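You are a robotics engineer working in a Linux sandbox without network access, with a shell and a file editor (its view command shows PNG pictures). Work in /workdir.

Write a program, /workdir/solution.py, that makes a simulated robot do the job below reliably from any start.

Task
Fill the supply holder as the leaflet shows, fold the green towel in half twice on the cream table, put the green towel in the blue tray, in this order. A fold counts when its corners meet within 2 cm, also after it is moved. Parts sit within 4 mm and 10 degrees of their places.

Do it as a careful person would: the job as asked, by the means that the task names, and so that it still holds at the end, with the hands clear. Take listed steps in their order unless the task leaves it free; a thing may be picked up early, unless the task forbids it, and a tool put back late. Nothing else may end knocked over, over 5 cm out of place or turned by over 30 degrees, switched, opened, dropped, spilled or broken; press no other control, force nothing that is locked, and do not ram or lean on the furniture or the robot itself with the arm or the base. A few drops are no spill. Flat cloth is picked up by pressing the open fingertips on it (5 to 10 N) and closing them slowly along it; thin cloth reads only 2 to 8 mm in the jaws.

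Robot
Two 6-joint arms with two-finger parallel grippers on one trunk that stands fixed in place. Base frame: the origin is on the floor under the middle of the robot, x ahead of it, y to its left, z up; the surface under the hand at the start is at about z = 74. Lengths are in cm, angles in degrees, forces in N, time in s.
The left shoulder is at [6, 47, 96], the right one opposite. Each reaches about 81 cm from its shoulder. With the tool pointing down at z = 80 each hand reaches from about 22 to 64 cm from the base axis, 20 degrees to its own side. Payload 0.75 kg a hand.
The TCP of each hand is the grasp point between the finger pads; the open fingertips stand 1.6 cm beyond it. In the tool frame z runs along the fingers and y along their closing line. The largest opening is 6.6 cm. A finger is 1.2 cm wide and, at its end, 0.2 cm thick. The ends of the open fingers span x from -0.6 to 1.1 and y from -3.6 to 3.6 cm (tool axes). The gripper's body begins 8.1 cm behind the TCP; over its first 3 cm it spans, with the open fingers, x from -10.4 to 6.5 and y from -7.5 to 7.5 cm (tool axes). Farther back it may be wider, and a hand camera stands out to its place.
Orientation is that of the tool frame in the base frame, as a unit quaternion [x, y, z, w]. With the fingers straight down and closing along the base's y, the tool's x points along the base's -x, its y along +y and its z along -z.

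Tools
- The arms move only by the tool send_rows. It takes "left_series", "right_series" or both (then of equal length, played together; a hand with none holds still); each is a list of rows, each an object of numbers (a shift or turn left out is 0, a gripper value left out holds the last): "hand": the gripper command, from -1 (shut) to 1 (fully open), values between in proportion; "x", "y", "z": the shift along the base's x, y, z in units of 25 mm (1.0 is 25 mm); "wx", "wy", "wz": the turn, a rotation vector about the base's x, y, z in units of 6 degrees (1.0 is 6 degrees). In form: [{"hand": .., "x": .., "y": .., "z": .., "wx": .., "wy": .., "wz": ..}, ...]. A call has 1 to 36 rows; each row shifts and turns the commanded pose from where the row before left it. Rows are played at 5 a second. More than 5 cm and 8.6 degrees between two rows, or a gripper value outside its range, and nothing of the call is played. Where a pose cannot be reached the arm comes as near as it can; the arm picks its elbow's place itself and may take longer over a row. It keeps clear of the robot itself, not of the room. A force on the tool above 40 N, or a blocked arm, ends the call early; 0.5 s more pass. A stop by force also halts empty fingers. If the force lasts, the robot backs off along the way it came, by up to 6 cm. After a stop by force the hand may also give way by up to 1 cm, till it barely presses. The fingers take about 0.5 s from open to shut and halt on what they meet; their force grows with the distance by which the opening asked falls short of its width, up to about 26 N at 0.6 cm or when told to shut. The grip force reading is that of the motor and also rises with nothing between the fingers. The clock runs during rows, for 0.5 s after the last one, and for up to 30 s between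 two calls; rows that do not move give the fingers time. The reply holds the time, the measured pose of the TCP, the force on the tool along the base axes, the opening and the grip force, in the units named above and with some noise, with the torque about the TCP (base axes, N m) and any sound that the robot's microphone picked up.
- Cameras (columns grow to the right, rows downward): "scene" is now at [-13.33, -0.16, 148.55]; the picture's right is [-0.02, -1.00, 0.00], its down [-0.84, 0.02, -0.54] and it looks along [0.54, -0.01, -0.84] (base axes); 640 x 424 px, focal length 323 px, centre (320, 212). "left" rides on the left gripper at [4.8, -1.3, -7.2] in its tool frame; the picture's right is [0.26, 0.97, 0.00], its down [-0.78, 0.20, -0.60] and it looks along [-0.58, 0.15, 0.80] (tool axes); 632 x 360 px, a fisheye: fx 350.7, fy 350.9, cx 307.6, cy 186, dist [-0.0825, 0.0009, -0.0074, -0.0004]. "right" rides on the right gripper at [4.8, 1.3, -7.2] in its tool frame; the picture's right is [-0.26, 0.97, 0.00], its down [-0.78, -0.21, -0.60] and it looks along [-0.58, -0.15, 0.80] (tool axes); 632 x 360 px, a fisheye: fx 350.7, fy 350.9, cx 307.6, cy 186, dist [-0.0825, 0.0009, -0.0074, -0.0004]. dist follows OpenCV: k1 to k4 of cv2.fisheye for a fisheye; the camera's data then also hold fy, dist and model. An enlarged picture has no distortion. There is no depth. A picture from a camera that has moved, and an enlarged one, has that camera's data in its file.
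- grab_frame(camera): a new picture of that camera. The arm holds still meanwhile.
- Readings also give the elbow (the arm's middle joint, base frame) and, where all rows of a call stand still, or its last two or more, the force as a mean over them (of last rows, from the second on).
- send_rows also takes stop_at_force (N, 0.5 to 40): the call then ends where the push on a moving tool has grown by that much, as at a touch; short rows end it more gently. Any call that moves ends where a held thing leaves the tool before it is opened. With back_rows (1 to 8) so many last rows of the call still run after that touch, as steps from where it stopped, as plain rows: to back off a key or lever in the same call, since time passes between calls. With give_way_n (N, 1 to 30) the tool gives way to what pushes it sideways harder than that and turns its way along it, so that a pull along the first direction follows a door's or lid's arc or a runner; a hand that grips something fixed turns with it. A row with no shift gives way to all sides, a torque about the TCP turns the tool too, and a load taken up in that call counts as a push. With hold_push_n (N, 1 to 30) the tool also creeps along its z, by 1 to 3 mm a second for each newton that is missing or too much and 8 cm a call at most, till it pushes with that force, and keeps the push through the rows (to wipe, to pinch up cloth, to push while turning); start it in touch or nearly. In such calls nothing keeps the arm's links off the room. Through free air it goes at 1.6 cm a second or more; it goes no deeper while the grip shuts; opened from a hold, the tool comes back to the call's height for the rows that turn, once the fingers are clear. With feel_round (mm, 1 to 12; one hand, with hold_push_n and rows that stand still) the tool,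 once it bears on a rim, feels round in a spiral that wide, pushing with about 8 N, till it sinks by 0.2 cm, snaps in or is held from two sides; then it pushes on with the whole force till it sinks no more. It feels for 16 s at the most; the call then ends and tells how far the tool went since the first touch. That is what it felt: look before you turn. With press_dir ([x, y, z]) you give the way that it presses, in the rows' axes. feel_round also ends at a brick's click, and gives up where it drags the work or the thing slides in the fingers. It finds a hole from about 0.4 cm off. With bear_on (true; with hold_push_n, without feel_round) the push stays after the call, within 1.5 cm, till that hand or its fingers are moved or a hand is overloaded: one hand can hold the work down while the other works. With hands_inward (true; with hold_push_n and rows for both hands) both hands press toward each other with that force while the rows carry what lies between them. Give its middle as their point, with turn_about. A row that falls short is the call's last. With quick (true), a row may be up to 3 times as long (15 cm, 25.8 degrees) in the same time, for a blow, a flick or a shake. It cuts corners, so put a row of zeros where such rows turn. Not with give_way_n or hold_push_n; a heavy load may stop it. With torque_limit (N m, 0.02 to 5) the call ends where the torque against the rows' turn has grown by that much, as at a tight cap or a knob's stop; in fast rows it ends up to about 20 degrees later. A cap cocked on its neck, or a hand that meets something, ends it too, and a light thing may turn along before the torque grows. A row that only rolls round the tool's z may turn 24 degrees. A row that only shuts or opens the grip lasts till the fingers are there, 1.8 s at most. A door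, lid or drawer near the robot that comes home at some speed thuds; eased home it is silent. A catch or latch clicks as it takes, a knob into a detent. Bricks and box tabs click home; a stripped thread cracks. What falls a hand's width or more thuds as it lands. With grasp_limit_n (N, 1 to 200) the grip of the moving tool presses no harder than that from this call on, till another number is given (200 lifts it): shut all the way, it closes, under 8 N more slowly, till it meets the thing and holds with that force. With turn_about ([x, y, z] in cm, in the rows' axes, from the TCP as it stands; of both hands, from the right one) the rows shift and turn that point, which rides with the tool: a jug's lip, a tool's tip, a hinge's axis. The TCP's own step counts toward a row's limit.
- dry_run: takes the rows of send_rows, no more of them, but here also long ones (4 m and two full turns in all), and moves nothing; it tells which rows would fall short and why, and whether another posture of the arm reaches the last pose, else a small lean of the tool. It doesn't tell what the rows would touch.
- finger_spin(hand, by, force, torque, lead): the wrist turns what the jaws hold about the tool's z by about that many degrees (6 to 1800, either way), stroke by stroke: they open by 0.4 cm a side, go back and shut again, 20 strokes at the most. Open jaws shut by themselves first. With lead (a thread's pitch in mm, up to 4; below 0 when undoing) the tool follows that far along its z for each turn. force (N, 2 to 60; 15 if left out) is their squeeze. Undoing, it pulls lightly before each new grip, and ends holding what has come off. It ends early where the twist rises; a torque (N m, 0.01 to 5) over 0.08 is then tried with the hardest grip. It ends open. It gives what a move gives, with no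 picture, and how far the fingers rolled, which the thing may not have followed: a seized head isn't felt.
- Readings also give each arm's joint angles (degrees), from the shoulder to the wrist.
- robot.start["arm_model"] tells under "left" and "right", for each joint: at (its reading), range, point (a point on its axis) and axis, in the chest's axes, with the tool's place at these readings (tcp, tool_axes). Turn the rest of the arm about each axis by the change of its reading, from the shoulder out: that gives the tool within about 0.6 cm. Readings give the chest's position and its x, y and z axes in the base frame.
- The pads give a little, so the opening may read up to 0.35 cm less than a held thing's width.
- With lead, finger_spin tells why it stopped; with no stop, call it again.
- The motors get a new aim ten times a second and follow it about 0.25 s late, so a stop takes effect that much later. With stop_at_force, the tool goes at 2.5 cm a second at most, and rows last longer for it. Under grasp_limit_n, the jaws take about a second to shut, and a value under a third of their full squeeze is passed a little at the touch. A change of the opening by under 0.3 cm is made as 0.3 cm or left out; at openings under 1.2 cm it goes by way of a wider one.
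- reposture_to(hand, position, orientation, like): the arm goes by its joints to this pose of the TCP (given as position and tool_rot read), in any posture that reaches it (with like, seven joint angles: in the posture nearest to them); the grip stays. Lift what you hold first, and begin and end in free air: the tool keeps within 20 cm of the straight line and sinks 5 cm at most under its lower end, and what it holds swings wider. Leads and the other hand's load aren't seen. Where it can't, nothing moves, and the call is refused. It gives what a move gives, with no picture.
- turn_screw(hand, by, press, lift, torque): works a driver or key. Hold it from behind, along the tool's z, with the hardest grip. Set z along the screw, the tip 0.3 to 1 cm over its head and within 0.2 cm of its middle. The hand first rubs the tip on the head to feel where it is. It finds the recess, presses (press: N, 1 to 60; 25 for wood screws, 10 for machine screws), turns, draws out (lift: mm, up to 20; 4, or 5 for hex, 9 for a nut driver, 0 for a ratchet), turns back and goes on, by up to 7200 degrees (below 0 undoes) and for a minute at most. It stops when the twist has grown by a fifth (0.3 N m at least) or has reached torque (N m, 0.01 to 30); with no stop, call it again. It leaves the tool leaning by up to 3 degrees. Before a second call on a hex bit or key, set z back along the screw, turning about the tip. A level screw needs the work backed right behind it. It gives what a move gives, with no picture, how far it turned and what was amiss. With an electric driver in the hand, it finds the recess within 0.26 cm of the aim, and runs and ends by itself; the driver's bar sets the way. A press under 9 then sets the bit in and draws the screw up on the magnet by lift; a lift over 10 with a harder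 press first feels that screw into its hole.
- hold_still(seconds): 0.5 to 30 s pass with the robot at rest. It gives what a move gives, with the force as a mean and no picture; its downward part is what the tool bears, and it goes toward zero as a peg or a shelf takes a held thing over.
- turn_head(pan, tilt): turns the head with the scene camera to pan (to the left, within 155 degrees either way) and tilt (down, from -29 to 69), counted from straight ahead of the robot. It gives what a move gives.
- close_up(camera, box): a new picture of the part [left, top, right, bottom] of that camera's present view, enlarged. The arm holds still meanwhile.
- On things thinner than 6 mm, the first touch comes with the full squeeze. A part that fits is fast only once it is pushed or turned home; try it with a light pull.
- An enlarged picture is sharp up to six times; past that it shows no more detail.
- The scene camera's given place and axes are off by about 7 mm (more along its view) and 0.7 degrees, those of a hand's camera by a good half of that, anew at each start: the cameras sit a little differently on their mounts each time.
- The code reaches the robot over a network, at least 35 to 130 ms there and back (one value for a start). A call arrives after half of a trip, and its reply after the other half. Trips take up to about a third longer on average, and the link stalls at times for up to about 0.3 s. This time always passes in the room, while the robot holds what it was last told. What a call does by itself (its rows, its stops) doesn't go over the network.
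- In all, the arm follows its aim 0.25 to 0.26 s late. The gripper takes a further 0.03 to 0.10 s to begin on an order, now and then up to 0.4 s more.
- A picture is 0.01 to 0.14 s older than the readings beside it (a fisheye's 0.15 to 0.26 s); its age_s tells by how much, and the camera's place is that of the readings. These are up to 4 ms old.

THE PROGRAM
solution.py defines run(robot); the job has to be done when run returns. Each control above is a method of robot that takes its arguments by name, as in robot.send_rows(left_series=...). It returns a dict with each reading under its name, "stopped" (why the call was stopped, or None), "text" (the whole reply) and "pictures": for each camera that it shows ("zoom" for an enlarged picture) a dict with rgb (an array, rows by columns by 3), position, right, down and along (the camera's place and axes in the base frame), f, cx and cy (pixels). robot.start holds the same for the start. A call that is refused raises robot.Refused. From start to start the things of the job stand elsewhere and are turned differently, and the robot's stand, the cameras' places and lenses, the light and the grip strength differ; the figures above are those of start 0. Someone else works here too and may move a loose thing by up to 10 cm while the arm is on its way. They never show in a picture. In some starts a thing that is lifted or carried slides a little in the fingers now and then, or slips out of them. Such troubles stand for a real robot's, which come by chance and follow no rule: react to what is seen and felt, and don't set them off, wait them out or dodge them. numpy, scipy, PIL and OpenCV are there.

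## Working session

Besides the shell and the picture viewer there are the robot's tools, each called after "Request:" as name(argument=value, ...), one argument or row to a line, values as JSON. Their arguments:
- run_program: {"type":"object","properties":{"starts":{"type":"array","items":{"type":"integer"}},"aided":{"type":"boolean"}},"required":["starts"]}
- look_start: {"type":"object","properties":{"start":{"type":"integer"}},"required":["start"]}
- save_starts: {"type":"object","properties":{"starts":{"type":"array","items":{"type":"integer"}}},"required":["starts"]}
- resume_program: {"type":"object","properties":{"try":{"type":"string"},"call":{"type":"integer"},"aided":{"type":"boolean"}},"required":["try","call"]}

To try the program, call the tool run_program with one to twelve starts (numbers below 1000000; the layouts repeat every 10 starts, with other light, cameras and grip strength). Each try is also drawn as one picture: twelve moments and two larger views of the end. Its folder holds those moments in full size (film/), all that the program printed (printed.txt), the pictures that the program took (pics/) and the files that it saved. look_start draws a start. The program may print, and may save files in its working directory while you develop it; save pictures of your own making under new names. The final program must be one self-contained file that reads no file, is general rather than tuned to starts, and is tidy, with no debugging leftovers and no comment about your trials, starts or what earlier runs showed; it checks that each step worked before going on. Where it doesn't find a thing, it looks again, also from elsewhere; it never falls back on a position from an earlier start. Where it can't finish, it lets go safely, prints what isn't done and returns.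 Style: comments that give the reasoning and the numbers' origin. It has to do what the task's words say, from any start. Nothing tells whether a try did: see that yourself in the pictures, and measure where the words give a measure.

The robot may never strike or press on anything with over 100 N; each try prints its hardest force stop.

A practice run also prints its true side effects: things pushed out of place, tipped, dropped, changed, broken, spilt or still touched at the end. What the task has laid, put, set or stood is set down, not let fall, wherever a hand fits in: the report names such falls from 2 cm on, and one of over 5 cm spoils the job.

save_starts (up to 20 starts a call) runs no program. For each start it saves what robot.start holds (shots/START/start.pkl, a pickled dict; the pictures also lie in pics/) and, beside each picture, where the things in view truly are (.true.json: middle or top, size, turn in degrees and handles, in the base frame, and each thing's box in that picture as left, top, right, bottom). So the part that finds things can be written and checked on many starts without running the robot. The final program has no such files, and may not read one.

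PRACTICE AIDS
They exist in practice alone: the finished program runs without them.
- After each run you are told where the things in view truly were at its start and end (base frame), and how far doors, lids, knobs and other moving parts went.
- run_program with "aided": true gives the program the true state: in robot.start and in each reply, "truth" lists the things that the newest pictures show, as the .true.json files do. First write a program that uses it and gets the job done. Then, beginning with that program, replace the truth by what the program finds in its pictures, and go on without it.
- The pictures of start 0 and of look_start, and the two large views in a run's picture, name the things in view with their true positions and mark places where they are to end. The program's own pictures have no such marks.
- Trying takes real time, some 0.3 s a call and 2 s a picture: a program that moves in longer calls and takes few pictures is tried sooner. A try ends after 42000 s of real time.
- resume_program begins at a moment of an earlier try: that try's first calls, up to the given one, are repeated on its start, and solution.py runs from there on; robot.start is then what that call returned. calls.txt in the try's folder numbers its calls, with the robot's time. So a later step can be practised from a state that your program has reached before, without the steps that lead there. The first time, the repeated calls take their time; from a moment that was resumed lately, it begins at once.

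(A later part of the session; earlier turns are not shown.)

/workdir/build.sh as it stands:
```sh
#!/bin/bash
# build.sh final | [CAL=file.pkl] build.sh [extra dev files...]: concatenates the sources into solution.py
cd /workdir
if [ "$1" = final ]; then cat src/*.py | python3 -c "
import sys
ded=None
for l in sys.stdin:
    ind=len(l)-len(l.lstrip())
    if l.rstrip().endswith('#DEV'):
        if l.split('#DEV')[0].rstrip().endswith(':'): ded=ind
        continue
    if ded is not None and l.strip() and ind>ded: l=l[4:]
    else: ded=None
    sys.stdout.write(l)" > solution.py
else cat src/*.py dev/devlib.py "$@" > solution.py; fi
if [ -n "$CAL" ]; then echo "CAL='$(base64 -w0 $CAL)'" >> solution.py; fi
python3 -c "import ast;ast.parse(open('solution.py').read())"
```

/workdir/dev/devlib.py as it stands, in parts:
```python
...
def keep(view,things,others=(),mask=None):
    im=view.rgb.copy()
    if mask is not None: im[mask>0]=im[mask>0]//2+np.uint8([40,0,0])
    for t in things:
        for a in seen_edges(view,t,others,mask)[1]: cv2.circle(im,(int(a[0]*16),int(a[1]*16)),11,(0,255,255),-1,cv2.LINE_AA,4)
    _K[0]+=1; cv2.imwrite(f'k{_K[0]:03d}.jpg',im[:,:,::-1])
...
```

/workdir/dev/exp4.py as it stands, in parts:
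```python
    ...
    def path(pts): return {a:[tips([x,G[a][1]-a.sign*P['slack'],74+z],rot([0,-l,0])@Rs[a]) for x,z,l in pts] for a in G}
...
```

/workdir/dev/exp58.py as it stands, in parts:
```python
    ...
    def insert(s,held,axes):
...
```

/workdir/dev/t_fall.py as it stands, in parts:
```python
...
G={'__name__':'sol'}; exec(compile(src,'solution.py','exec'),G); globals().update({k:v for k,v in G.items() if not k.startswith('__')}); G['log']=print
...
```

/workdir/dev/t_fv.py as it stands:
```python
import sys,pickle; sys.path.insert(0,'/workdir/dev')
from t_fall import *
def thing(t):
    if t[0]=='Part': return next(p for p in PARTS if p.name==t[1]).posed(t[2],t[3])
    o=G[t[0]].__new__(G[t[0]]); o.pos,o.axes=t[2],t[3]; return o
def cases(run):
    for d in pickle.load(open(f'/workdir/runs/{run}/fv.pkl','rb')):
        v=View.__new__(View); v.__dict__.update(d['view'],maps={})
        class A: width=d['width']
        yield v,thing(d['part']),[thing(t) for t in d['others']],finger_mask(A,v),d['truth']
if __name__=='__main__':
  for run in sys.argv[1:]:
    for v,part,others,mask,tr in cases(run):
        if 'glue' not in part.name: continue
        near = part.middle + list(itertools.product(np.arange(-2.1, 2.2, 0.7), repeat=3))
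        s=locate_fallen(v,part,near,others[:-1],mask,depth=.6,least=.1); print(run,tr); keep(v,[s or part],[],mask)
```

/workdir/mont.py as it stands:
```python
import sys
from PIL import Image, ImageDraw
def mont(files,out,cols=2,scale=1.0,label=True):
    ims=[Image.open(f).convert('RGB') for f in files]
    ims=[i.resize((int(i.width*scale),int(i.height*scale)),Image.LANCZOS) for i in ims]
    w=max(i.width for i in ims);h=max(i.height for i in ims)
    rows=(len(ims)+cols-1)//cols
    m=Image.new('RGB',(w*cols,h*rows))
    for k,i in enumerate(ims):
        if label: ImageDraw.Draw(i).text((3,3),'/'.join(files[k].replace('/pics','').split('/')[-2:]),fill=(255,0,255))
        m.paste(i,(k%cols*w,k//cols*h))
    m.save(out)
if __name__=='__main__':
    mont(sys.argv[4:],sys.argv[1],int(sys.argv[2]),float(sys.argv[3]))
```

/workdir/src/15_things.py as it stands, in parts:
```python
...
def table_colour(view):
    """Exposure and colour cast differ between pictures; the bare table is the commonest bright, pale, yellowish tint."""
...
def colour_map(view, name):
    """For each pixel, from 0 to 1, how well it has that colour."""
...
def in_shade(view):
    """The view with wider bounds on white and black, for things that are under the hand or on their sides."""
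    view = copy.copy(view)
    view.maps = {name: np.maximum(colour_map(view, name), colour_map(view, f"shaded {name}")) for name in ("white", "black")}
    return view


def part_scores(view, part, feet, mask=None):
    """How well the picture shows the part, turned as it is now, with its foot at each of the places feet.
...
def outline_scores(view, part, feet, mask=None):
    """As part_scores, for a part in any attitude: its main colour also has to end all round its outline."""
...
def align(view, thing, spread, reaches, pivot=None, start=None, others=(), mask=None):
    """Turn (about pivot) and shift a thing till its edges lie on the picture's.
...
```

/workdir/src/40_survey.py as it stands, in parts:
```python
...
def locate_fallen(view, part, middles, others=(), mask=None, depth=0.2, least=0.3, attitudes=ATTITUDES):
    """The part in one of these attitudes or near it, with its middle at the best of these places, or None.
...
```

```bash
cd /workdir && cat src/10_geometry.py src/20_robot.py src/30_calib.py; cat dev/devlib.py
```

```text
import copy
import itertools

import cv2
import numpy as np
from scipy.optimize import least_squares, linear_sum_assignment
from scipy.spatial.transform import Rotation

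TABLE = 74.0                       # height of the table top (task text)
AHEAD, LEFT, UP = np.eye(3)
DOWN = np.diag([-1.0, 1.0, -1.0])  # fingers straight down, closing along y
TIP = 1.6                          # open fingertips beyond the TCP (task text)
FULL = 6.6                         # the largest opening (task text)


class Trouble(Exception):
    """A step did not work."""


class Setback(Trouble):
    """An attempt did not work, but may be made again."""


# ---------------------------------------------------------------- geometry

def rot(degrees):
    """Rotation matrix of a rotation vector in degrees."""
    return Rotation.from_rotvec(np.asarray(degrees, float), degrees=True).as_matrix()


def rotvec(matrix):
    return Rotation.from_matrix(matrix).as_rotvec(degrees=True)


def unit(v):
    v = np.asarray(v, float)
    return v / (np.linalg.norm(v, axis=-1, keepdims=True) + 1e-12)


def norm(v):
    return np.linalg.norm(v, axis=-1)


def heading(v):
    return np.degrees(np.arctan2(v[1], v[0]))


def at(xy, z):
    """The point(s) xy at height z."""
    xy = np.asarray(xy, float)[..., :2]
    return np.concatenate([xy, np.full(xy.shape[:-1] + (1,), float(z))], axis=-1)


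def sample(image, uv, outside=0):
    """Bilinear look-up of an image at an array of pixel places."""
    flat = np.nan_to_num(np.asarray(uv, np.float32).reshape(-1, 2), nan=-9).clip(-9, 30000)
    rows = np.pad(flat, ((0, -len(flat) % 1024), (0, 0))).reshape(-1, 1024, 2)  # remap limits its width
    out = cv2.remap(image, rows, None, cv2.INTER_LINEAR, borderValue=(outside,) * 3)
    return out.reshape((-1,) + image.shape[2:])[:len(flat)].reshape(np.shape(uv)[:-1] + image.shape[2:])


def blur(image, sigma):
    return cv2.GaussianBlur(image.astype(np.float32), (0, 0), sigma)


def disc(radius):
    size = 2 * int(round(radius)) + 1
    return cv2.getStructuringElement(cv2.MORPH_ELLIPSE, (size, size))


class View:
    """A picture with its camera (pinhole or fisheye)."""

    def __init__(self, picture):
        self.rgb = np.ascontiguousarray(picture["rgb"], np.uint8)
        self.pos = np.array(picture["position"], float)
        u, _, vt = np.linalg.svd(np.column_stack([picture[k] for k in ("right", "down", "along")]))
        self.axes = u @ vt
        self.focal = np.array([picture["f"], picture.get("fy", picture["f"])], float)
        self.centre = np.array([picture["cx"], picture["cy"]], float)
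        self.size = np.array(self.rgb.shape[1::-1])
        self.dist = np.array(picture["dist"], float) if picture.get("model") == "fisheye" else None
        self.maps = {}  # colour maps, made when first needed

    def _bend(self, angle):
        return angle * (1 + sum(k * angle ** (2 * i + 2) for i, k in enumerate(self.dist)))

    def project(self, points):
        c = (np.asarray(points, float) - self.pos) @ self.axes
        if self.dist is None:
            return self.centre + self.focal * c[..., :2] / np.maximum(c[..., 2:], 1e-3)
        r = norm(c[..., :2])[..., None] + 1e-9
        angle = np.minimum(np.arctan2(r, c[..., 2:]), 1.3)  # the lens model folds back beyond this
        return self.centre + self.focal * c[..., :2] * self._bend(angle) / r

    def rays(self, uv):
        m = (np.asarray(uv, float) - self.centre) / self.focal
        if self.dist is None:
            return unit(at(m, 1)) @ self.axes.T
        r = norm(m)[..., None] + 1e-9
        angles = np.linspace(0, 1.3, 400)
        angle = np.interp(r, self._bend(angles), angles)
        return np.concatenate([m / r * np.sin(angle), np.cos(angle)], axis=-1) @ self.axes.T

    def on_plane(self, uv, z):
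        """Where the pixels' rays meet the level plane at height z."""
        d = self.rays(uv)
        return self.pos + d * (z - self.pos[2]) / np.minimum(d[..., 2:], -1e-3)

    def inside(self, uv, margin=0):
        return np.all((uv >= margin) & (uv <= self.size - 1 - margin), axis=-1)

    def moved(self, change, pivot):
        """This view with its camera turned about pivot (change[:3], degrees) and shifted (change[3:])."""
        view, turn = copy.copy(self), rot(change[:3])
        view.axes = turn @ self.axes
        view.pos = pivot + turn @ (self.pos - pivot) + change[3:]
        return view


class Plan:
    """A square grid over a level rectangle, for looking at the table straight from above."""

    def __init__(self, low, high, cell, z):
        self.low, self.cell, self.z = np.array(low, float)[:2], cell, z
        self.shape = tuple(np.ceil((np.array(high)[:2] - self.low) / cell).astype(int))[::-1]
        self.points = self.place(np.dstack(np.meshgrid(np.arange(self.shape[1]), np.arange(self.shape[0]))))

    def place(self, ij):
        return at(self.low + np.asarray(ij) * self.cell, self.z)

    def index(self, points):
        return (np.asarray(points)[..., :2] - self.low) / self.cell

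    def draw(self, view, image):
        return sample(image, view.project(self.points))

# ---------------------------------------------------------------- arms

def finger_rings(opening):
    """Cross-sections of both fingers from tip to root, in tool axes, four corners each (measured in side views)."""
    sections = [(1.7, -0.5, 0.75, 0.0, 0.25), (0.85, -0.75, 0.95, 0.0, 0.5), (0.0, -1.0, 1.1, 0.0, 0.8),
                (-1.0, -1.35, 1.3, 0.05, 1.2), (-2.0, -1.7, 1.5, 0.1, 1.6), (-3.0, -2.15, 1.8, 0.15, 2.0),
                (-4.0, -2.6, 2.1, 0.2, 2.3), (-5.5, -3.1, 2.8, 0.3, 2.7)]   # z, x from, x to, inner and outer face
    return np.array([[[[x, side * (opening / 2 + y), z] for x in (x0, x1) for y in (inner, outer)]
                      for z, x0, x1, inner, outer in sections] for side in (-1, 1)])


def hand_points(opening):
    """Points on the outside of the hand, in tool axes: fingers, their rail, and the cameras on both sides."""
    rings = finger_rings(opening)
    boxes = [([-2, -7.6, -9.8], [2, 7.6, -7.3]), ([2, -2.3, -9.4], [6.4, 2.3, -7.0]), ([-12, -2.3, -13.8], [-7, 2.3, -9.4])]
    solid = [np.stack(np.meshgrid(*(np.linspace(a, b, int((b - a) / 1.5) + 2) for a, b in zip(*box))), -1) for box in boxes]
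    return np.vstack([p.reshape(-1, 3) for p in [rings, (rings[:, :, 1] + rings[:, :, 3]) / 2] + solid])


def tool(yaw=0.0, lean=0.0):
    """Tool axes: fingers down, the hand leaning back towards the robot by lean, all turned about the vertical by yaw."""
    return rot([0, 0, yaw]) @ rot([0, -lean, 0]) @ DOWN


def tips(xy, height, axes):
    """The pose that has the middle of the fingertips this high over the table."""
    return at(xy, TABLE + height) - TIP * axes[:, 2], axes


class Arm:
    """One arm: its kinematics and what has been learned of the error of its readings.

    'True' poses are in the frame of the scene camera, in which everything is located.
    """

    JOINTS = [0, 1, 3, 4, 5, 6]    # the third of the seven listed joints is locked
    REACH = 59.3                   # shoulder to wrist: 60.6 when stretched, less a margin
    WRIST = 20.0                   # wrist to TCP (arm model)
    # Degrees that each joint's command has to go back before friction lets the joint follow. Measured by
    # reversing them, and taken a little low so as not to overshoot; the shoulder's holds at 50 cm of reach.
    PLAY = np.array([0.35, 1.3, 0.9, 0.2, 0.1, 0.0])

    def __init__(self, rig, side):
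        self.rig, self.side = rig, side
        self.sign = 1 if side == "left" else -1
        self.model = rig.state["arm_model"][side]
        self.chest = np.array(rig.state["chest position"], float)
        self.shoulder = self.chest + self.model["point"][1]
        self.ready = [32, self.sign * 38, 98], DOWN   # on the robot's side of the things, and over them
        self.sightings = []        # (read TCP, Jacobian, error as turn and shift)
        self.mount = None          # true less given place of the hand camera, tool axes
        self.lead = np.zeros(6)    # where each joint's command stands in its play, from -1 to 1

    def reading(self, name):
        return self.rig.state[f"{self.side}_{name}"]

    @property
    def width(self):
        return self.reading("grip_width")

    def read_pose(self):
        return np.array(self.reading("position"), float), Rotation.from_quat(self.reading("tool_rot")).as_matrix()

    def _kinematics(self, angles):
        """TCP, tool axes, and the Jacobian (turn, shift) per degree of each joint."""
        m, turn, shift, axes, points = self.model, np.eye(3), self.chest, [], []
        for j in self.JOINTS:
            axis, point = np.array(m["axis"][j]), np.array(m["point"][j])
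            axes.append(turn @ axis)
            points.append(turn @ point + shift)
            step = rot(axis * (angles[j] - m["at"][j]))
            shift, turn = shift + turn @ (point - step @ point), turn @ step
        tcp, axes = turn @ m["tcp"] + shift, np.array(axes)
        jacobian = np.hstack([axes, np.radians(np.cross(axes, tcp - np.array(points)))]).T
        return tcp, turn @ np.array(m["tool_axes"]).T, jacobian

    def _jacobian_at(self, pos, axes):
        angles = np.array(self.reading("joint angles"), float)
        for _ in range(25):
            tcp, tool, jacobian = self._kinematics(angles)
            miss = np.r_[rotvec(axes @ tool.T), pos - tcp]
            if norm(miss) < 0.3:
                break
            step = np.linalg.solve(jacobian.T @ jacobian + 1e-3 * np.eye(6), jacobian.T @ miss)
            angles[self.JOINTS] += step / max(1, np.abs(step).max() / 20)
        return jacobian

    @staticmethod
    def _covariance(a, b):
        """Prior of the error at two poses: offsets of the joints (the wrist's are the large ones),
        the scene camera's own error, and a part that changes over a hand's length or two."""
        joints = np.diag(np.square([1.0, 1.0, 1.0, 4.0, 2.0, 3.0]))
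        common = np.diag(np.square([0.5] * 3 + [1.0] * 3))
        local = np.diag(np.square([0.5] * 3 + [0.35] * 3)) * np.exp(-0.5 * (norm(a[0] - b[0]) / 15) ** 2)
        return a[1] @ joints @ b[1].T + common + local

    def learn(self, pos, axes):
        """Note that the tool is truly at this pose now."""
        read_pos, read_axes = self.read_pose()
        error = np.r_[rotvec(axes @ read_axes.T), pos - read_pos]
        self.sightings = [s for s in self.sightings if norm(s[0] - read_pos) > 2.5]
        self.sightings.append((read_pos, self._jacobian_at(read_pos, read_axes), error))
        play = np.diag(np.square(([0.35] * 3 + [0.15] * 3) * len(self.sightings)))
        gram = np.block([[self._covariance(a, b) for b in self.sightings] for a in self.sightings])
        self.weights = np.linalg.solve(gram + play, np.concatenate([s[2] for s in self.sightings]))

    def error(self, pos, axes):
        """Expected error (turn, shift) of the readings at a pose: a Gaussian process over the sightings."""
        if not self.sightings:
            return np.zeros(6)
        here = (pos, self._jacobian_at(pos, axes))
        return np.hstack([self._covariance(here, s) for s in self.sightings]) @ self.weights

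    def pose(self):
        """Best estimate of the true pose."""
        pos, axes = self.read_pose()
        error = self.error(pos, axes)
        return pos + error[3:], rot(error[:3]) @ axes

    def fingertips(self):
        """Best estimate of the point between the fingertips."""
        pos, axes = self.pose()
        return pos + TIP * axes[:, 2]

    def to_reading(self, pos, axes):
        """What the arm will read when it is truly at this pose."""
        error = np.zeros(6)
        for _ in range(2):
            error = self.error(pos - error[3:], rot(-error[:3]) @ axes)
        return pos - error[3:], rot(-error[:3]) @ axes

    def reaches(self, pos, axes):
        pos, axes = self.to_reading(np.asarray(pos, float), axes)
        return norm(pos - self.WRIST * axes[:, 2] - self.shoulder) < self.REACH

    def lean_for(self, xy, height, axes):
        """How far the hand has to lean back towards the robot for its fingertips to reach this place."""
        return next((lean for lean in range(0, 30, 2) if self.reaches(*tips(xy, height, rot([0, -lean, 0]) @ axes))), 30)

    def reachable(self, xy, height, axes):
        """The fingertips' pose, with as much of that lean as the reach asks."""
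        return tips(xy, height, rot([0, -self.lean_for(xy, height, axes), 0]) @ axes)

    def look(self):
        """A hand picture, its camera placed by the best estimate; view.tcp and view.tool are the pose with it."""
        self.rig.call("hold_still", seconds=0.5)  # the picture is up to 0.26 s old: let the arm settle
        return self.view(self.rig.call("grab_frame", camera=self.side)["pictures"][self.side])

    def view(self, picture):
        view, (read_pos, read_axes) = View(picture), self.read_pose()
        if self.mount is not None:
            view.pos = view.pos + read_axes @ self.mount
        view = view.moved(self.error(read_pos, read_axes), read_pos)
        view.tcp, view.tool = self.pose()
        return view

    def correct(self, change):
        """Learn from a picture whose camera had to be moved by change (about the TCP) to fit."""
        pos, axes = self.pose()
        self.learn(pos + change[3:], rot(change[:3]) @ axes)

    def go(self, *poses, **options):
        return self.rig.move({self: poses}, **options)

    def can_go(self, *poses):
        """Whether the robot itself expects to get through these poses."""
        reply = self.rig.robot.dry_run(**{f"{self.side}_series": [row(leg) for leg in self.legs(poses)]})
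        return not reply.get(f"{self.side} hand would fall short")

    def legs(self, poses):
        """The (turn, shift) from each of these true poses to the next, beginning where the tool is."""
        read = [self.read_pose()] + [self.to_reading(np.asarray(p, float), r) for p, r in poses]
        return [np.r_[rotvec(b[1] @ a[1].T), b[0] - a[0]] for a, b in zip(read, read[1:])]

    def rows(self, steps):
        """Rows for these steps (turn, shift), with the play added for each joint that reverses."""
        angles, rows = np.array(self.reading("joint angles"), float), []
        for step in steps:
            tcp, _, jacobian = self._kinematics(angles)
            turns = np.linalg.solve(jacobian.T @ jacobian + 1e-5 * np.eye(6), jacobian.T @ step).clip(-20, 20)
            angles[self.JOINTS] += turns
            cross = np.clip(self.lead + np.clip(turns / 0.08, -1, 1), -1, 1) - self.lead
            self.lead += cross
            play = self.PLAY * [1, norm((tcp - self.shoulder)[:2]) / 50, 1, 1, 1, 1]
            rows.append(row(step + jacobian @ (cross * play / 2)))
        return rows

    def nudge(self, point, shift, down=0.0):
        """Shift a point of the tool (tool axes) sideways by a few millimetres while the tool sinks by down.

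        The shift is left to the wrist, whose play is the smallest: half a centimetre tilts the tool by under
< truncated lines 329-387 >
...ed = self.call("send_rows", **part, **options)["stopped"]
            if stopped:
                return stopped
        return None

    def park(self):
        """Both hands up and to the sides, where they hide nothing from the scene camera."""
        self.move({arm: [([25, arm.sign * 50, 108], DOWN)] for arm in (self.left, self.right)}, speed=20)

    def withdraw(self):
        """Let go of anything in the fingers, go straight up out of the way of things, and park."""
        arms = (self.left, self.right)
        for arm in arms:
            arm.grip(arm.width + 1.5)   # no wider, as other things may stand close by
        self.move({arm: [(at(pos, max(pos[2], TABLE + 14)), axes)] for arm in arms for pos, axes in [arm.pose()]}, 12)
        self.park()

    def aim_head(self, pan, tilt):
        self.call("turn_head", pan=pan, tilt=tilt)
        self.call("hold_still", seconds=0.5)
        self.frame = View(self.call("grab_frame", camera="scene")["pictures"]["scene"])

    def zoom(self, points, margin=4):
        """An enlarged scene picture that shows these points."""
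        frame = self.frame.moved(self.scene_error, SCENE_PIVOT)
        uv = frame.project(np.asarray(points, float).reshape(-1, 3))
        low = np.clip(uv.min(0) - margin, 0, frame.size - 20)
        high = np.clip(uv.max(0) + margin, low + 19, frame.size - 1)
        reply = self.call("close_up", camera="scene", box=[int(v) for v in np.r_[low, high]])
        return View(reply["pictures"]["zoom"]).moved(self.scene_error, SCENE_PIVOT)


def persist(rig, step, *arguments, tries=3, regroup=None):
    """Do a step, starting it afresh with empty, parked hands (and after regroup) at each setback."""
    for _ in range(tries):
        try:
            return step(*arguments)
        except Setback as setback:
            reason = str(setback)
            print(f"Setback: {reason}.")
            log('SETBACK',reason) #DEV
            rig.withdraw()
            if regroup:
                regroup()
    raise Trouble(reason)

# ---------------------------------------------------------------- where the hands truly are

def greenness(rgb):
    """How far green exceeds both other colours: about 0.16 on the towel's checks, 0 on table and tray."""
    c = blur(rgb, 0.7)
    return np.clip((c[..., 1] - np.maximum(c[..., 0], c[..., 2])) / (c.sum(2) + 30), 0, 1)


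def finger_mask(arm, view, margin=9):
    """The pixels of a hand picture that the fingers or the lens's dark corners may hide."""
    mask = np.zeros(view.rgb.shape[:2], np.uint8)
    for rings in finger_rings(arm.width):
        uv = view.project(view.tcp + rings @ view.tool.T)
        for near, far in zip(uv, uv[1:]):
            cv2.fillConvexPoly(mask, cv2.convexHull(np.vstack([near, far]).astype(np.int32)), 1)
    pixels = np.dstack(np.meshgrid(np.arange(view.size[0]), np.arange(view.size[1])))
    return cv2.dilate(mask | (norm(pixels - view.centre) > 312), disc(margin))


def find_mount(arm, views):
    """The hand camera's true less given place, from where the open fingertips show; None if they don't.

    The views have different backgrounds, so only the black fingers are dark in all of them.
    """
    view = views[-1]
    tips = view.tcp + np.array([[0.6, s * (arm.width / 2 + 0.06), TIP] for s in (-1, 1)]) @ view.tool.T
    value, seen = np.max([blur(v.rgb, 1.0).max(2) for v in views], axis=0), []
    for tip, side in zip(tips, (-1, 1)):
        expected = view.project(tip)
        u, v = view.project(tip + view.tool @ [0.0, side * 0.9, -2.6]).astype(int)  # well inside that finger
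        dark = (value < 1.4 * np.percentile(value[v - 15:v + 16, u - 15:u + 16], 40) + 20).astype(np.uint8)
        labels = cv2.connectedComponents(dark & cv2.dilate(cv2.morphologyEx(dark, cv2.MORPH_OPEN, disc(4)), disc(4)))[1]
        finger = np.bincount(labels[v - 15:v + 16, u - 15:u + 16].ravel(), minlength=2)[1:].argmax() + 1
        pixels = np.argwhere(labels == finger)[:, ::-1]
        pixels = pixels[norm(pixels - expected) < 55]
        if len(pixels) < 100:
            return None
        outward = unit(view.project(tip + view.tool @ [0.1, -side * 0.04, 0]) - expected)
        seen.append(pixels[np.argsort(pixels @ outward)[-3:]].mean(0))
    fit = least_squares(lambda d: (view.project(tips - view.tool @ d) - seen).ravel(), np.zeros(3))
    return fit.x if np.abs(fit.fun).max() < 3 and norm(fit.x) < 1.8 else None


def match_towel(view, mask, plan, pattern, span):
    """Move a hand camera till its picture of the flat towel matches pattern (greenness on plan).

    All turns up to span degrees are tried, since the checks repeat. Returns (correlation, change).
    """
    uv = np.dstack(np.meshgrid(np.arange(6, view.size[0] - 6, 4), np.arange(4, view.size[1] - 4, 4))).reshape(-1, 2)
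    uv = uv[(mask[uv[:, 1], uv[:, 0]] == 0) & (view.rays(uv)[:, 2] < -0.55)]
    rays, green, tcp = view.rays(uv), greenness(view.rgb), view.tcp

    def standard(values):
        return (values - values.mean(-1, keepdims=True)) / (values.std(-1, keepdims=True) + 1e-6)

    def hits(change, every):
        turn = rot(change[:3])
        origin, d = tcp + turn @ (view.pos - tcp) + change[3:], rays[::every] @ turn.T
        return plan.index(origin + d * (plan.z - origin[2]) / d[:, 2:])

    def refine(change, reference, seen, every):
        def misfit(x):
            return standard(sample(reference, hits(x, every))) - seen

        def slopes(x):  # wide differences: the look-up resolves 1/32 pixel only
            return np.column_stack([(misfit(x + e) - misfit(x - e)) / (2 * e.max())
                                    for e in np.diag([0.1] * 3 + [0.03] * 3)])
        fit = least_squares(misfit, change, slopes, loss="soft_l1", f_scale=0.5, max_nfev=25, x_scale=[3] * 3 + [1] * 3)
        return 1 - np.mean(fit.fun ** 2) / 2, fit.x

    coarse, seen = blur(pattern, 0.35 / plan.cell), standard(sample(blur(green, 4), uv[::5]))
    shifts = np.array(list(itertools.product(np.arange(-2, 2.1), repeat=2)))
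    candidates = []
    for turn in itertools.product(np.arange(-span, span + 0.1, 2), repeat=3):
        scores = standard(sample(coarse, hits(np.r_[turn, 0, 0, 0], 5) + shifts[:, None] / plan.cell)) @ seen
        candidates.append((scores.max(), np.r_[turn, shifts[scores.argmax()], 0]))
    candidates.sort(key=lambda c: -c[0])
    _, best = max((refine(c, coarse, seen, 5) for _, c in candidates[:8]), key=lambda c: c[0])
    return refine(best, blur(pattern, 0.1 / plan.cell), standard(sample(blur(green, 1), uv)), 1)


def sight_towel(arm, towel):
    """Learn the arm's error here from a hand picture of the flat towel. False if the towel doesn't match."""
    view = arm.look()
    check_unmoved(arm.rig, towel.view, towel.outline, "green", "towel")
    score, change = match_towel(view, finger_mask(arm, view), towel.plan, towel.pattern, 3 if arm.sightings else 9)
    if score > 0.8:
        arm.correct(change)
    log('sight',arm.side,round(score,2),change) #DEV
    return score > 0.8


def first_sighting(arm, towel):
    """Find the hand camera's mount and then the arm's error, over the middle of the flat towel."""
    views = []
    for ahead, aside in ((-7, 2), (-10, 5), (-10, 12), (-5, 8), (-12, 0)):
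        arm.go(arm.reachable(towel.middle + [ahead, arm.sign * aside, 0], 14, DOWN), speed=17, opening=FULL)
        if arm.mount is None:
            views.append(arm.look())
            arm.mount = find_mount(arm, views) if len(views) > 1 else None
            log('mount',arm.side,len(views),arm.mount) #DEV
        if arm.mount is not None and sight_towel(arm, towel):
            return
    if not sight_towel(arm, towel):
        raise Setback(f"the {arm.side} hand's camera does not recognise the towel")


def sight_thing(arm, view, thing, span, others=()):
    """Learn the arm's error here, up to about span cm, from a fixed thing's edges in a hand picture."""
    mask = finger_mask(arm, view)
    start = rough_shift(view, thing, span, others, mask)
    spread = np.array([1.5, 1.5, 1.5, 0.5, 0.5, 0.4]) * span
    change, share = align(view, thing, spread, (12, 8, 5, 3, 2, 2), view.tcp, start, others, mask)
    log(' thing',type(thing).__name__,change,round(share,2),len(seen_edges(view,thing,others,mask)[0])) #DEV
    keep(view,[thing.moved(change,view.tcp)]+list(others[-1:]),others[:-1],mask) #DEV
    if share > 0.4:
        arm.correct(-change)
    return share > 0.4


def check_unmoved(rig, before, points, colour, name):
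    """Someone else may have moved the thing round these points since the scene picture before was taken.
    Its colour then shows where there was none; a hand that is now in the way only hides some of it."""
    plan = Plan(points.min(0) - 2.5, points.max(0) + 2.5, 0.2, TABLE)
    now = rig.zoom(block(plan.points[0, 0], plan.points[-1, -1]))
    was = cv2.dilate(plan.draw(before, colour_map(before, colour)), disc(2)) > 0.1
    new = (plan.draw(now, colour_map(now, colour)) > 0.7) & ~was & before.inside(before.project(plan.points))
    log('  new',name,round(new.sum()*plan.cell**2,1)) #DEV
    if new.sum() * plan.cell ** 2 > 8:
        raise Setback(f"the {name} has been moved")

# ---- dev helpers
import pickle as _pickle
LOG=open('log.txt','w')
np.set_printoptions(precision=2,suppress=True,linewidth=200)
import time as _time
_T0=_time.time()
def log(*a): print(f'[{_time.time()-_T0:.0f}]',*a,file=LOG,flush=True)
def truth(rig,name):
    for t in rig.state.get('truth',[]):
        if t['name']==name: return t
def st(arm):
    p,R=arm.pose()
    return f"{arm.side} t={arm.rig.state['t']} p={p} w={rotvec(R@DOWN.T)} F={arm.reading('force')} width={arm.width} gf={arm.reading('gripper_force')}"
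def fold_err(rig):
    t=truth(rig,'green towel');c=np.array(t['own_corners']);return f"L {c[3]-c[0]} R {c[2]-c[1]} open {t['lies_open']} top {t['top_z']}"
def tipof(a):
    p,R=a.pose(); return p+TIP*R[:,2]
_K=[0]
def keep(view,things,others=(),mask=None):
    im=view.rgb.copy()
    if mask is not None: im[mask>0]=im[mask>0]//2+np.uint8([40,0,0])
    for t in things:
        for a in seen_edges(view,t,others,mask)[1]: cv2.circle(im,(int(a[0]*16),int(a[1]*16)),11,(0,255,255),-1,cv2.LINE_AA,4)
    _K[0]+=1; cv2.imwrite(f'k{_K[0]:03d}.jpg',im[:,:,::-1])
def tpart(rig,name):
    t=next((t for t in rig.state.get('truth',[]) if all(w in t['name'] for w in name.split())),None)
    return t and (t['centre'],t['tilt'])
def tfoot(rig,part):
    t=next((t for t in rig.state.get('truth',[]) if all(w in t['name'] for w in part.name.split())),None)
    return t and (np.array(t['centre'])-[0,0,part.height/2+74.8],t['tilt'])

def cs(rig,shot=None):
    if shot is not None: rig.zoom(shot+block([-17,-22,0],[17,22,5]))
    t=truth(rig,'green towel')
    if not t: return 'no truth'
    c=np.array(t['own_corners']);return f"{(c[0]).round(1).tolist()}+{(c[1:]-c[0]).round(1).tolist()} max {norm(c[:,None]-c[None]).max():.1f} top {t['top_z']}"
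def keept(t):
    im=t.plan.draw(t.view,t.view.rgb)[90:-90,90:-90].copy()
    for a in t.plan.index(t.outline[::3])-90: im[int(np.clip(a[1],0,im.shape[0]-1)),int(np.clip(a[0],0,im.shape[1]-1))]=(255,0,0)
    _K[0]+=1; cv2.imwrite(f'k{_K[0]:03d}.jpg',np.rot90(im.transpose(1,0,2),2)[:,:,::-1])

def snap(rig,name,p,r=12):
    v=rig.zoom(p+block([-r,-r,0],[r,r,3])); _K[0]+=1; cv2.imwrite(f'k{_K[0]:03d}.jpg',v.rgb[:,:,::-1]); log('SNAP',name,_K[0],cs(rig),round(rig.right.width,2),tipof(rig.right))
def savecal(rig,**k):
    _pickle.dump(dict(k,arms=[{n:getattr(a,n,None) for n in ('sightings','weights','mount','model')} for a in (rig.left,rig.right)],err=rig.scene_error,frame={n:(v if n!='rgb' else None) for n,v in rig.frame.__dict__.items()}),open('cal.pkl','wb'))
def loadcal(robot):
    import base64
    c=_pickle.loads(base64.b64decode(CAL)); st0=dict(robot.start); st0['arm_model']={s:d['model'] for s,d in zip(('left','right'),c['arms'])}
    class R: start=st0
    rig=Rig(R); rig.robot=robot
    for a,d in zip((rig.left,rig.right),c['arms']): a.__dict__.update(d)
    rig.scene_error=c['err']; rig.frame=View.__new__(View); rig.frame.__dict__.update(c['frame'])
    return rig,c
def corners(rig):
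    t=truth(rig,'green towel'); return np.array(t['own_corners']) if t else np.zeros((4,3))
SKIP_FILL=False
def shot(arm,name):
    v=arm.view(arm.rig.call("grab_frame",camera=arm.side)["pictures"][arm.side]); _K[0]+=1
    im=v.rgb[:,:,::-1].copy(); cv2.putText(im,f'{name} {arm.width:.2f}',(200,20),0,.6,(255,0,255),2); cv2.imwrite(f'k{_K[0]:03d}.jpg',im); log('SHOT',name,_K[0],arm.width,tipof(arm),cs(arm.rig))
def saveview(a,name):
    v=a.view(a.rig.call('grab_frame',camera=a.side)['pictures'][a.side]); _pickle.dump({k:x for k,x in v.__dict__.items() if k!='maps'},open(f'{name}_{a.side}.pkl','wb'))
def draw(robot,**k):
    rng=np.random.default_rng(int(abs(robot.start['left_position'][0]*1e4+robot.start['pictures']['scene']['rgb'].sum())))
    return {n:v[rng.integers(len(v))] for n,v in k.items()}
def pat(rig,spots,z=1.0):
    arm=rig.right; pack=look_for(rig,find_towel,'towel'); c=pack.corners
    for a,b in spots:
        p=c[1]+a*AHEAD+b*unit(c[0]-c[1]); R=tool(90)
        arm.go(tips(p,9,R),tips(p,4,R),speed=17,opening=0.3); arm.go(tips(p,z,R),speed=5); log('  pat',tipof(arm),arm.reading('force')); arm.go(tips(p,7,R),speed=12)
    rig.park(); snap(rig,'PATTED',pack.middle)
def after(*a): pass
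def cloth_only():
    global SKIP_FILL; SKIP_FILL=True
    def cal(s):
        first_sighting(s.arm,look_for(s.rig,find_towel,'towel')); s.rig.park()
    Filler.calibrate=cal
def rel(rig):
    t=truth(rig,'blue tray'); c=corners(rig)
    return (c[0]-t['centre'])[:2] if t else None

REC=[]
def record(arm,name,**k):
    v=arm.view(arm.rig.call("grab_frame",camera=arm.side)["pictures"][arm.side])
    REC.append(dict(k,name=name,P=dict(P),width=arm.width,corners=corners(arm.rig),view={n:x for n,x in v.__dict__.items() if n!='maps'}))
    _pickle.dump(REC,open('rec.pkl','wb')); log('REC',name,len(REC)-1,arm.width,cs(arm.rig))
def before(self): pass

SCN=[]
def scene(rig,name,v):
    SCN.append(dict(name=name,corners=corners(rig),tip=tipof(rig.right),view={n:x for n,x in v.__dict__.items() if n!='maps'})); _pickle.dump(SCN,open('scn.pkl','wb'))

def trayat(rig):
    t=truth(rig,'blue tray'); return np.array(t['centre'][:2]) if t else np.zeros(2)
def trel(rig): return corners(rig)[0][:2]-trayat(rig)
P={}
def tpose(rig,part):
    t=next((t for t in rig.state.get('truth',[]) if all(w in t['name'] for w in part.name.split())),None)
    return t and {k:t[k] for k in t if k not in('name','size','box','handles')}
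FV=[]
def saveview2(v,f,part):
    pk=lambda t:(type(t).__name__,getattr(t,'name',None),t.pos,t.axes)
    FV.append(dict(view={n:x for n,x in v.__dict__.items() if n!='maps'},width=f.arm.width,part=pk(part),others=[pk(t) for t in f.others(part)+[f.holder,f.leaflet]],truth=tpose(f.rig,part))); _pickle.dump(FV,open('fv.pkl','wb'))
```

```bash
cd /workdir && ./build.sh dev/exp58.py && cat > /tmp/t9.py <<'E'
import sys; sys.path.insert(0,'/workdir/dev')
from t_fv import *
import glob
for run in sorted(os.path.basename(os.path.dirname(p)) for p in glob.glob('/workdir/runs/093_*/fv.pkl')):
  for i,(v,part,others,mask,tr) in enumerate(cases(run)):
    near = part.middle + list(itertools.product(np.linspace(-2.8, 2.8, 9), repeat=3))
    G['log']=lambda *a:None
    t=time.time()
    s=locate_fallen(v,part,near,others[:-1],mask,depth=.6,least=.12)
    keep(v,[s or part],[],mask)
    print(G['_K'][0],run,i,part.name,'was',part.middle,round(part.tilt),'->',s and s.middle,s and round(s.tilt),'true',tr and (tr['centre'],tr['tilt']),'cam',v.pos,round(time.time()-t,1))
E
python3 /tmp/t9.py
```

```text
1 093_start402 0 glue bottle was [57.65 44.68 76.61] 90 -> [56.41 42.75 77.34] 69 true ([55.8, 41.1, 77.8], 70) cam [55.88 49.02 90.07] 1.7
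2 093_start402 1 glue bottle was [56.38 43.02 77.69] 71 -> [56.31 43.03 77.69] 70 true ([55.8, 41.1, 77.8], 70) cam [54.47 42.53 91.89] 2.1
3 093_start402 2 fuse jar was [48.84 43.59 76.53] 177 -> None None true ([48.5, 42.4, 76.1], 180) cam [50.66 48.97 89.66] 1.0
4 093_start402 3 fuse jar was [48.84 43.59 76.54] 177 -> None None true ([48.5, 42.4, 76.1], 180) cam [50.3  48.89 89.58] 1.1
5 093_start402 4 fuse jar was [48.84 43.59 76.54] 177 -> None None true ([48.5, 42.4, 76.1], 180) cam [50.61 48.76 89.55] 1.1
6 093_start402 5 fuse jar was [48.84 43.59 76.54] 177 -> None None true ([48.5, 42.4, 76.1], 180) cam [50.53 48.75 89.6 ] 1.1
7 093_start402 6 fuse jar was [48.84 43.59 76.54] 177 -> None None true ([48.5, 42.4, 76.1], 180) cam [50.52 48.82 89.43] 1.2
8 093_start405 0 black spool was [56.65 31.07 76.27] 1 -> None None true ([57.2, 32.3, 76.3], 180) cam [49.39 30.82 89.24] 1.2
9 093_start405 1 black spool was [54.26 28.96 78.59] 89 -> [56.37 31.67 76.81] 1 true ([57.2, 32.3, 76.3], 180) cam [47.96 16.1  81.29] 1.2
10 093_start405 2 grease pot was [52.08 27.84 76.64] 5 -> [51.74 27.02 76.99] 24 true None cam [48.11 31.91 90.5 ] 1.6
11 093_start405 3 grease pot was [51.74 27.02 76.99] 24 -> [51.56 27.42 76.99] 9 true None cam [46.91 27.87 90.79] 1.7
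12 093_start406 0 green spool was [52.88 41.77 75.99] 6 -> [51.8  41.22 77.15] 10 true ([50.7, 39.6, 77.3], 22) cam [56.42 42.17 89.38] 1.2
13 093_start408 0 green spool was [58.64 31.28 76.31] 67 -> [57.52 30.53 77.48] 67 true ([56.8, 31.3, 77.4], 67) cam [50.15 34.07 88.88] 1.2
14 093_start408 1 green spool was [57.52 30.53 77.48] 67 -> [57.34 30.29 77.76] 77 true ([56.8, 31.3, 77.4], 67) cam [46.04 38.77 82.78] 1.3
15 093_start408 2 glue bottle was [40.94 28.81 76.6 ] 87 -> [39.04 25.67 79.01] 94 true ([42.4, 29.3, 75.5], 90) cam [26.56 31.35 81.99] 1.8
16 093_start408 3 glue bottle was [38.7  26.53 79.  ] 88 -> [41.6  29.09 75.71] 91 true ([42.4, 29.3, 75.5], 90) cam [38.72 28.66 93.87] 1.7
17 093_start408 4 glue bottle was [40.94 28.8  76.6 ] 88 -> [38.74 25.96 79.01] 91 true ([42.4, 29.3, 75.5], 90) cam [26.54 31.15 81.97] 1.9
18 093_start408 5 glue bottle was [40.33 27.63 77.27] 89 -> [41.85 28.55 75.84] 90 true ([42.4, 29.3, 75.5], 90) cam [31.4  17.07 82.55] 1.9
19 093_start408 6 glue bottle was [45.89 39.65 76.3 ] 89 -> [46.39 39.6  75.83] 90 true ([44.8, 40.7, 75.5], 90) cam [32.07 41.12 82.75] 1.8
20 093_start408 7 glue bottle was [46.39 39.6  75.83] 90 -> [46.37 39.5  75.84] 90 true ([44.8, 40.7, 75.5], 90) cam [32.39 40.89 80.2 ] 1.6
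21 093_start409 0 glue bottle was [41.16 35.36 76.02] 91 -> [41.27 35.41 75.4 ] 91 true ([43.1, 34.9, 75.5], 90) cam [41.59 31.58 89.76] 1.8
22 093_start409 1 glue bottle was [41.27 35.41 75.4 ] 91 -> [41.3  35.4  75.37] 90 true ([43.1, 34.9, 75.5], 90) cam [41.33 33.95 89.41] 1.9
23 093_start410 0 black spool was [63.25 37.78 75.96] 90 -> [60.92 37.73 77.44] 94 true ([63.1, 35.9, 76.1], 90) cam [52.29 39.06 85.39] 1.1
24 093_start410 1 black spool was [62.1  37.64 76.76] 89 -> [61.51 37.85 77.35] 89 true ([63.1, 35.9, 76.1], 90) cam [52.57 38.89 87.55] 1.2
25 093_start410 2 black spool was [41.23 56.21 75.99] 90 -> [40.81 55.23 79.48] 89 true ([41.7, 54.6, 76.2], 90) cam [39.53 56.23 90.3 ] 1.3
26 093_start410 3 black spool was [41.03 56.24 78.26] 86 -> [40.53 55.68 76.61] 93 true ([41.7, 54.6, 76.2], 90) cam [39.35 51.12 91.69] 1.5
27 093_start410 4 fuse jar was [51.75 42.04 76.6 ] 1 -> [50.11 40.92 78.03] 1 true ([50.7, 39.7, 78.1], 0) cam [48.8  48.88 89.08] 1.2
28 093_start410 5 fuse jar was [50.11 40.92 78.03] 1 -> [50.25 40.91 78.05] 9 true ([50.7, 39.7, 78.1], 0) cam [48.05 45.07 91.93] 1.5
29 093_start413 0 black spool was [64.24 40.37 76.24] 90 -> [63.95 40.84 76.24] 87 true ([64.0, 40.1, 76.2], 90) cam [53.54 39.54 86.13] 1.2
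30 093_start413 1 black spool was [63.95 40.84 76.24] 87 -> [63.47 40.42 76.82] 94 true ([64.0, 40.1, 76.2], 90) cam [54.1  36.8  85.93] 1.2
31 093_start413 2 black spool was [37.62 35.53 76.58] 90 -> [37.53 35.33 76.09] 90 true ([37.9, 35.3, 76.2], 90) cam [36.27 30.36 89.67] 1.4
32 093_start413 3 black spool was [37.53 35.33 76.09] 90 -> [37.52 35.31 76.06] 90 true ([37.9, 35.3, 76.2], 90) cam [36.12 29.68 89.31] 1.2
33 093_start413 4 grease pot was [52.68 29.28 76.02] 88 -> [51.71 28.87 78.33] 87 true ([51.8, 28.7, 76.9], 89) cam [53.02 23.08 88.56] 1.5
34 093_start413 5 grease pot was [51.47 29.38 76.84] 89 -> [53.69 26.6  79.64] 89 true ([51.8, 28.7, 76.9], 89) cam [51.87 20.67 88.45] 1.6
```

```bash
cd /tmp/mock && python3 /workdir/mont.py /tmp/m1.jpg 3 0.8 k008.jpg k015.jpg k017.jpg k023.jpg k024.jpg k025.jpg k033.jpg k034.jpg k003.jpg
```

```text
(no output)
```

View /tmp/m1.jpg

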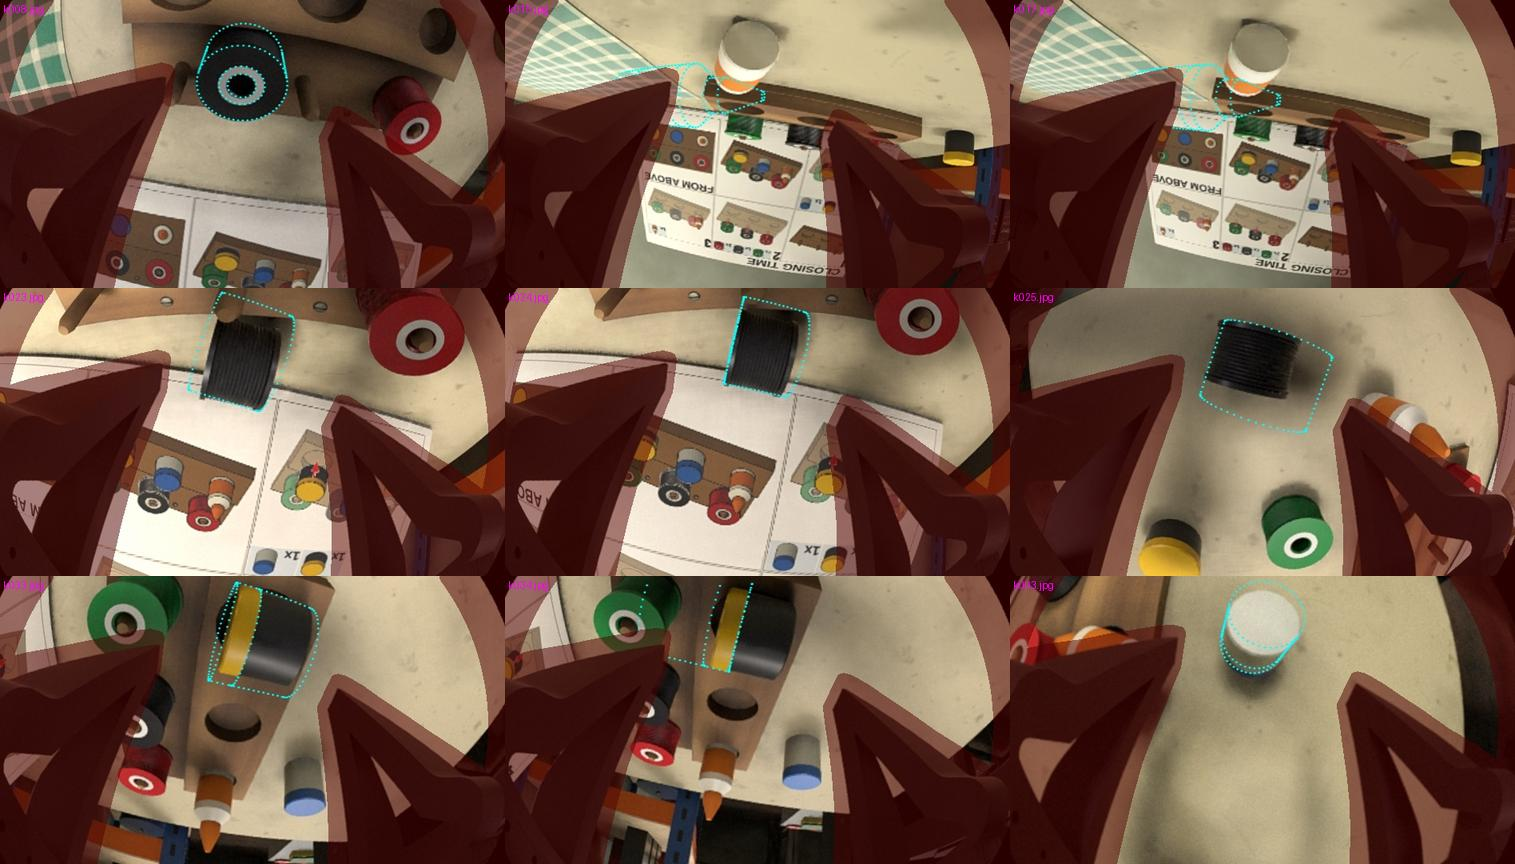

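```bash
cd /workdir && cat > /tmp/t10.py <<'E'
import sys; sys.path.insert(0,'/workdir/dev')
from t_fv import *
for run,i in (('093_start405',0),('093_start410',2),('093_start413',4),('093_start402',2)):
    v,part,others,mask,tr=list(cases(run))[i]
    near = part.middle + list(itertools.product(np.linspace(-2.8, 2.8, 9), repeat=3))
    s=locate_fallen(v,part,near,others[:-1],mask,depth=.6,least=.12)
    w=in_shade(v)
    print('given',part_scores(w,part,part.pos[None],mask),outline_scores(w,part,part.pos[None],mask),align(w,part,[10,10,10,.5,.5,.6],[8,5,3,2,2],part.middle,others=others[:-1],mask=mask), table_colour(v))
    keep(v,[part],[],mask); G['_K'][0]+=1
    cv2.imwrite(f"k{G['_K'][0]:03d}.jpg",(np.dstack([colour_map(w,'black'),colour_map(w,'white'),colour_map(v,'black')])*255).astype(np.uint8))
E
python3 /tmp/t10.py; cd /tmp/mock && python3 /workdir/mont.py /tmp/m1.jpg 4 0.6 k00[1-8].jpg
```

```text
  fallen black spool 722 [np.float64(0.57), np.float64(0.52), np.float64(0.52)] [(np.float64(0.1), [-0.7, -0.7, -0.0]), (np.float64(0.1), [-0.8, 0.5, -0.1]), (np.float64(0.09), [-1.0, -0.0, 0.0])] [53.59 29.27 77.89]
given [0.78] [0.37] (array([-0.17, -0.72,  0.  , -0.  , -0.04,  0.08]), np.float64(0.7622377622377622)) [181.98 169.23 142.2 ]
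  fallen black spool 681 [np.float64(0.82), np.float64(0.82), np.float64(0.81)] [(np.float64(0.18), [-0.4, -0.9, 0.0]), (np.float64(0.11), [-0.0, -0.9, 0.5]), (np.float64(0.1), [0.1, 1.0, 0.1])] [40.81 55.23 79.48]
given [0.22] [0.13] (array([-1.86,  0.66, -5.03, -0.12, -0.05,  0.02]), np.float64(0.21176470588235294)) [180.46 164.78 134.18]
  fallen grease pot 590 [np.float64(0.88), np.float64(0.85), np.float64(0.79)] [(np.float64(0.25), [1.0, -0.1, 0.1]), (np.float64(0.25), [1.0, -0.1, 0.0]), (np.float64(0.21), [-0.1, -1.0, 0.0])] [51.71 28.87 78.33]
given [0.08] [0.06] (array([-0.22, -4.73,  1.49,  0.12,  0.2 , -0.13]), np.float64(0.35051546391752575)) [203.58 185.96 150.85]
  fallen fuse jar 381 [np.float64(0.22), np.float64(0.19), np.float64(0.18)] [(np.float64(0.03), [0.7, 0.4, -0.5]), (np.float64(0.03), [-0.7, 0.7, -0.0]), (np.float64(0.02), [0.7, 0.7, -0.0])] [48.42 44.67 78.21]
given [0.01] [0.01] (array([ 0.12,  1.63,  0.03, -0.07,  0.05, -0.09]), np.float64(0.2926829268292683)) [186.84 172.61 133.11]
```

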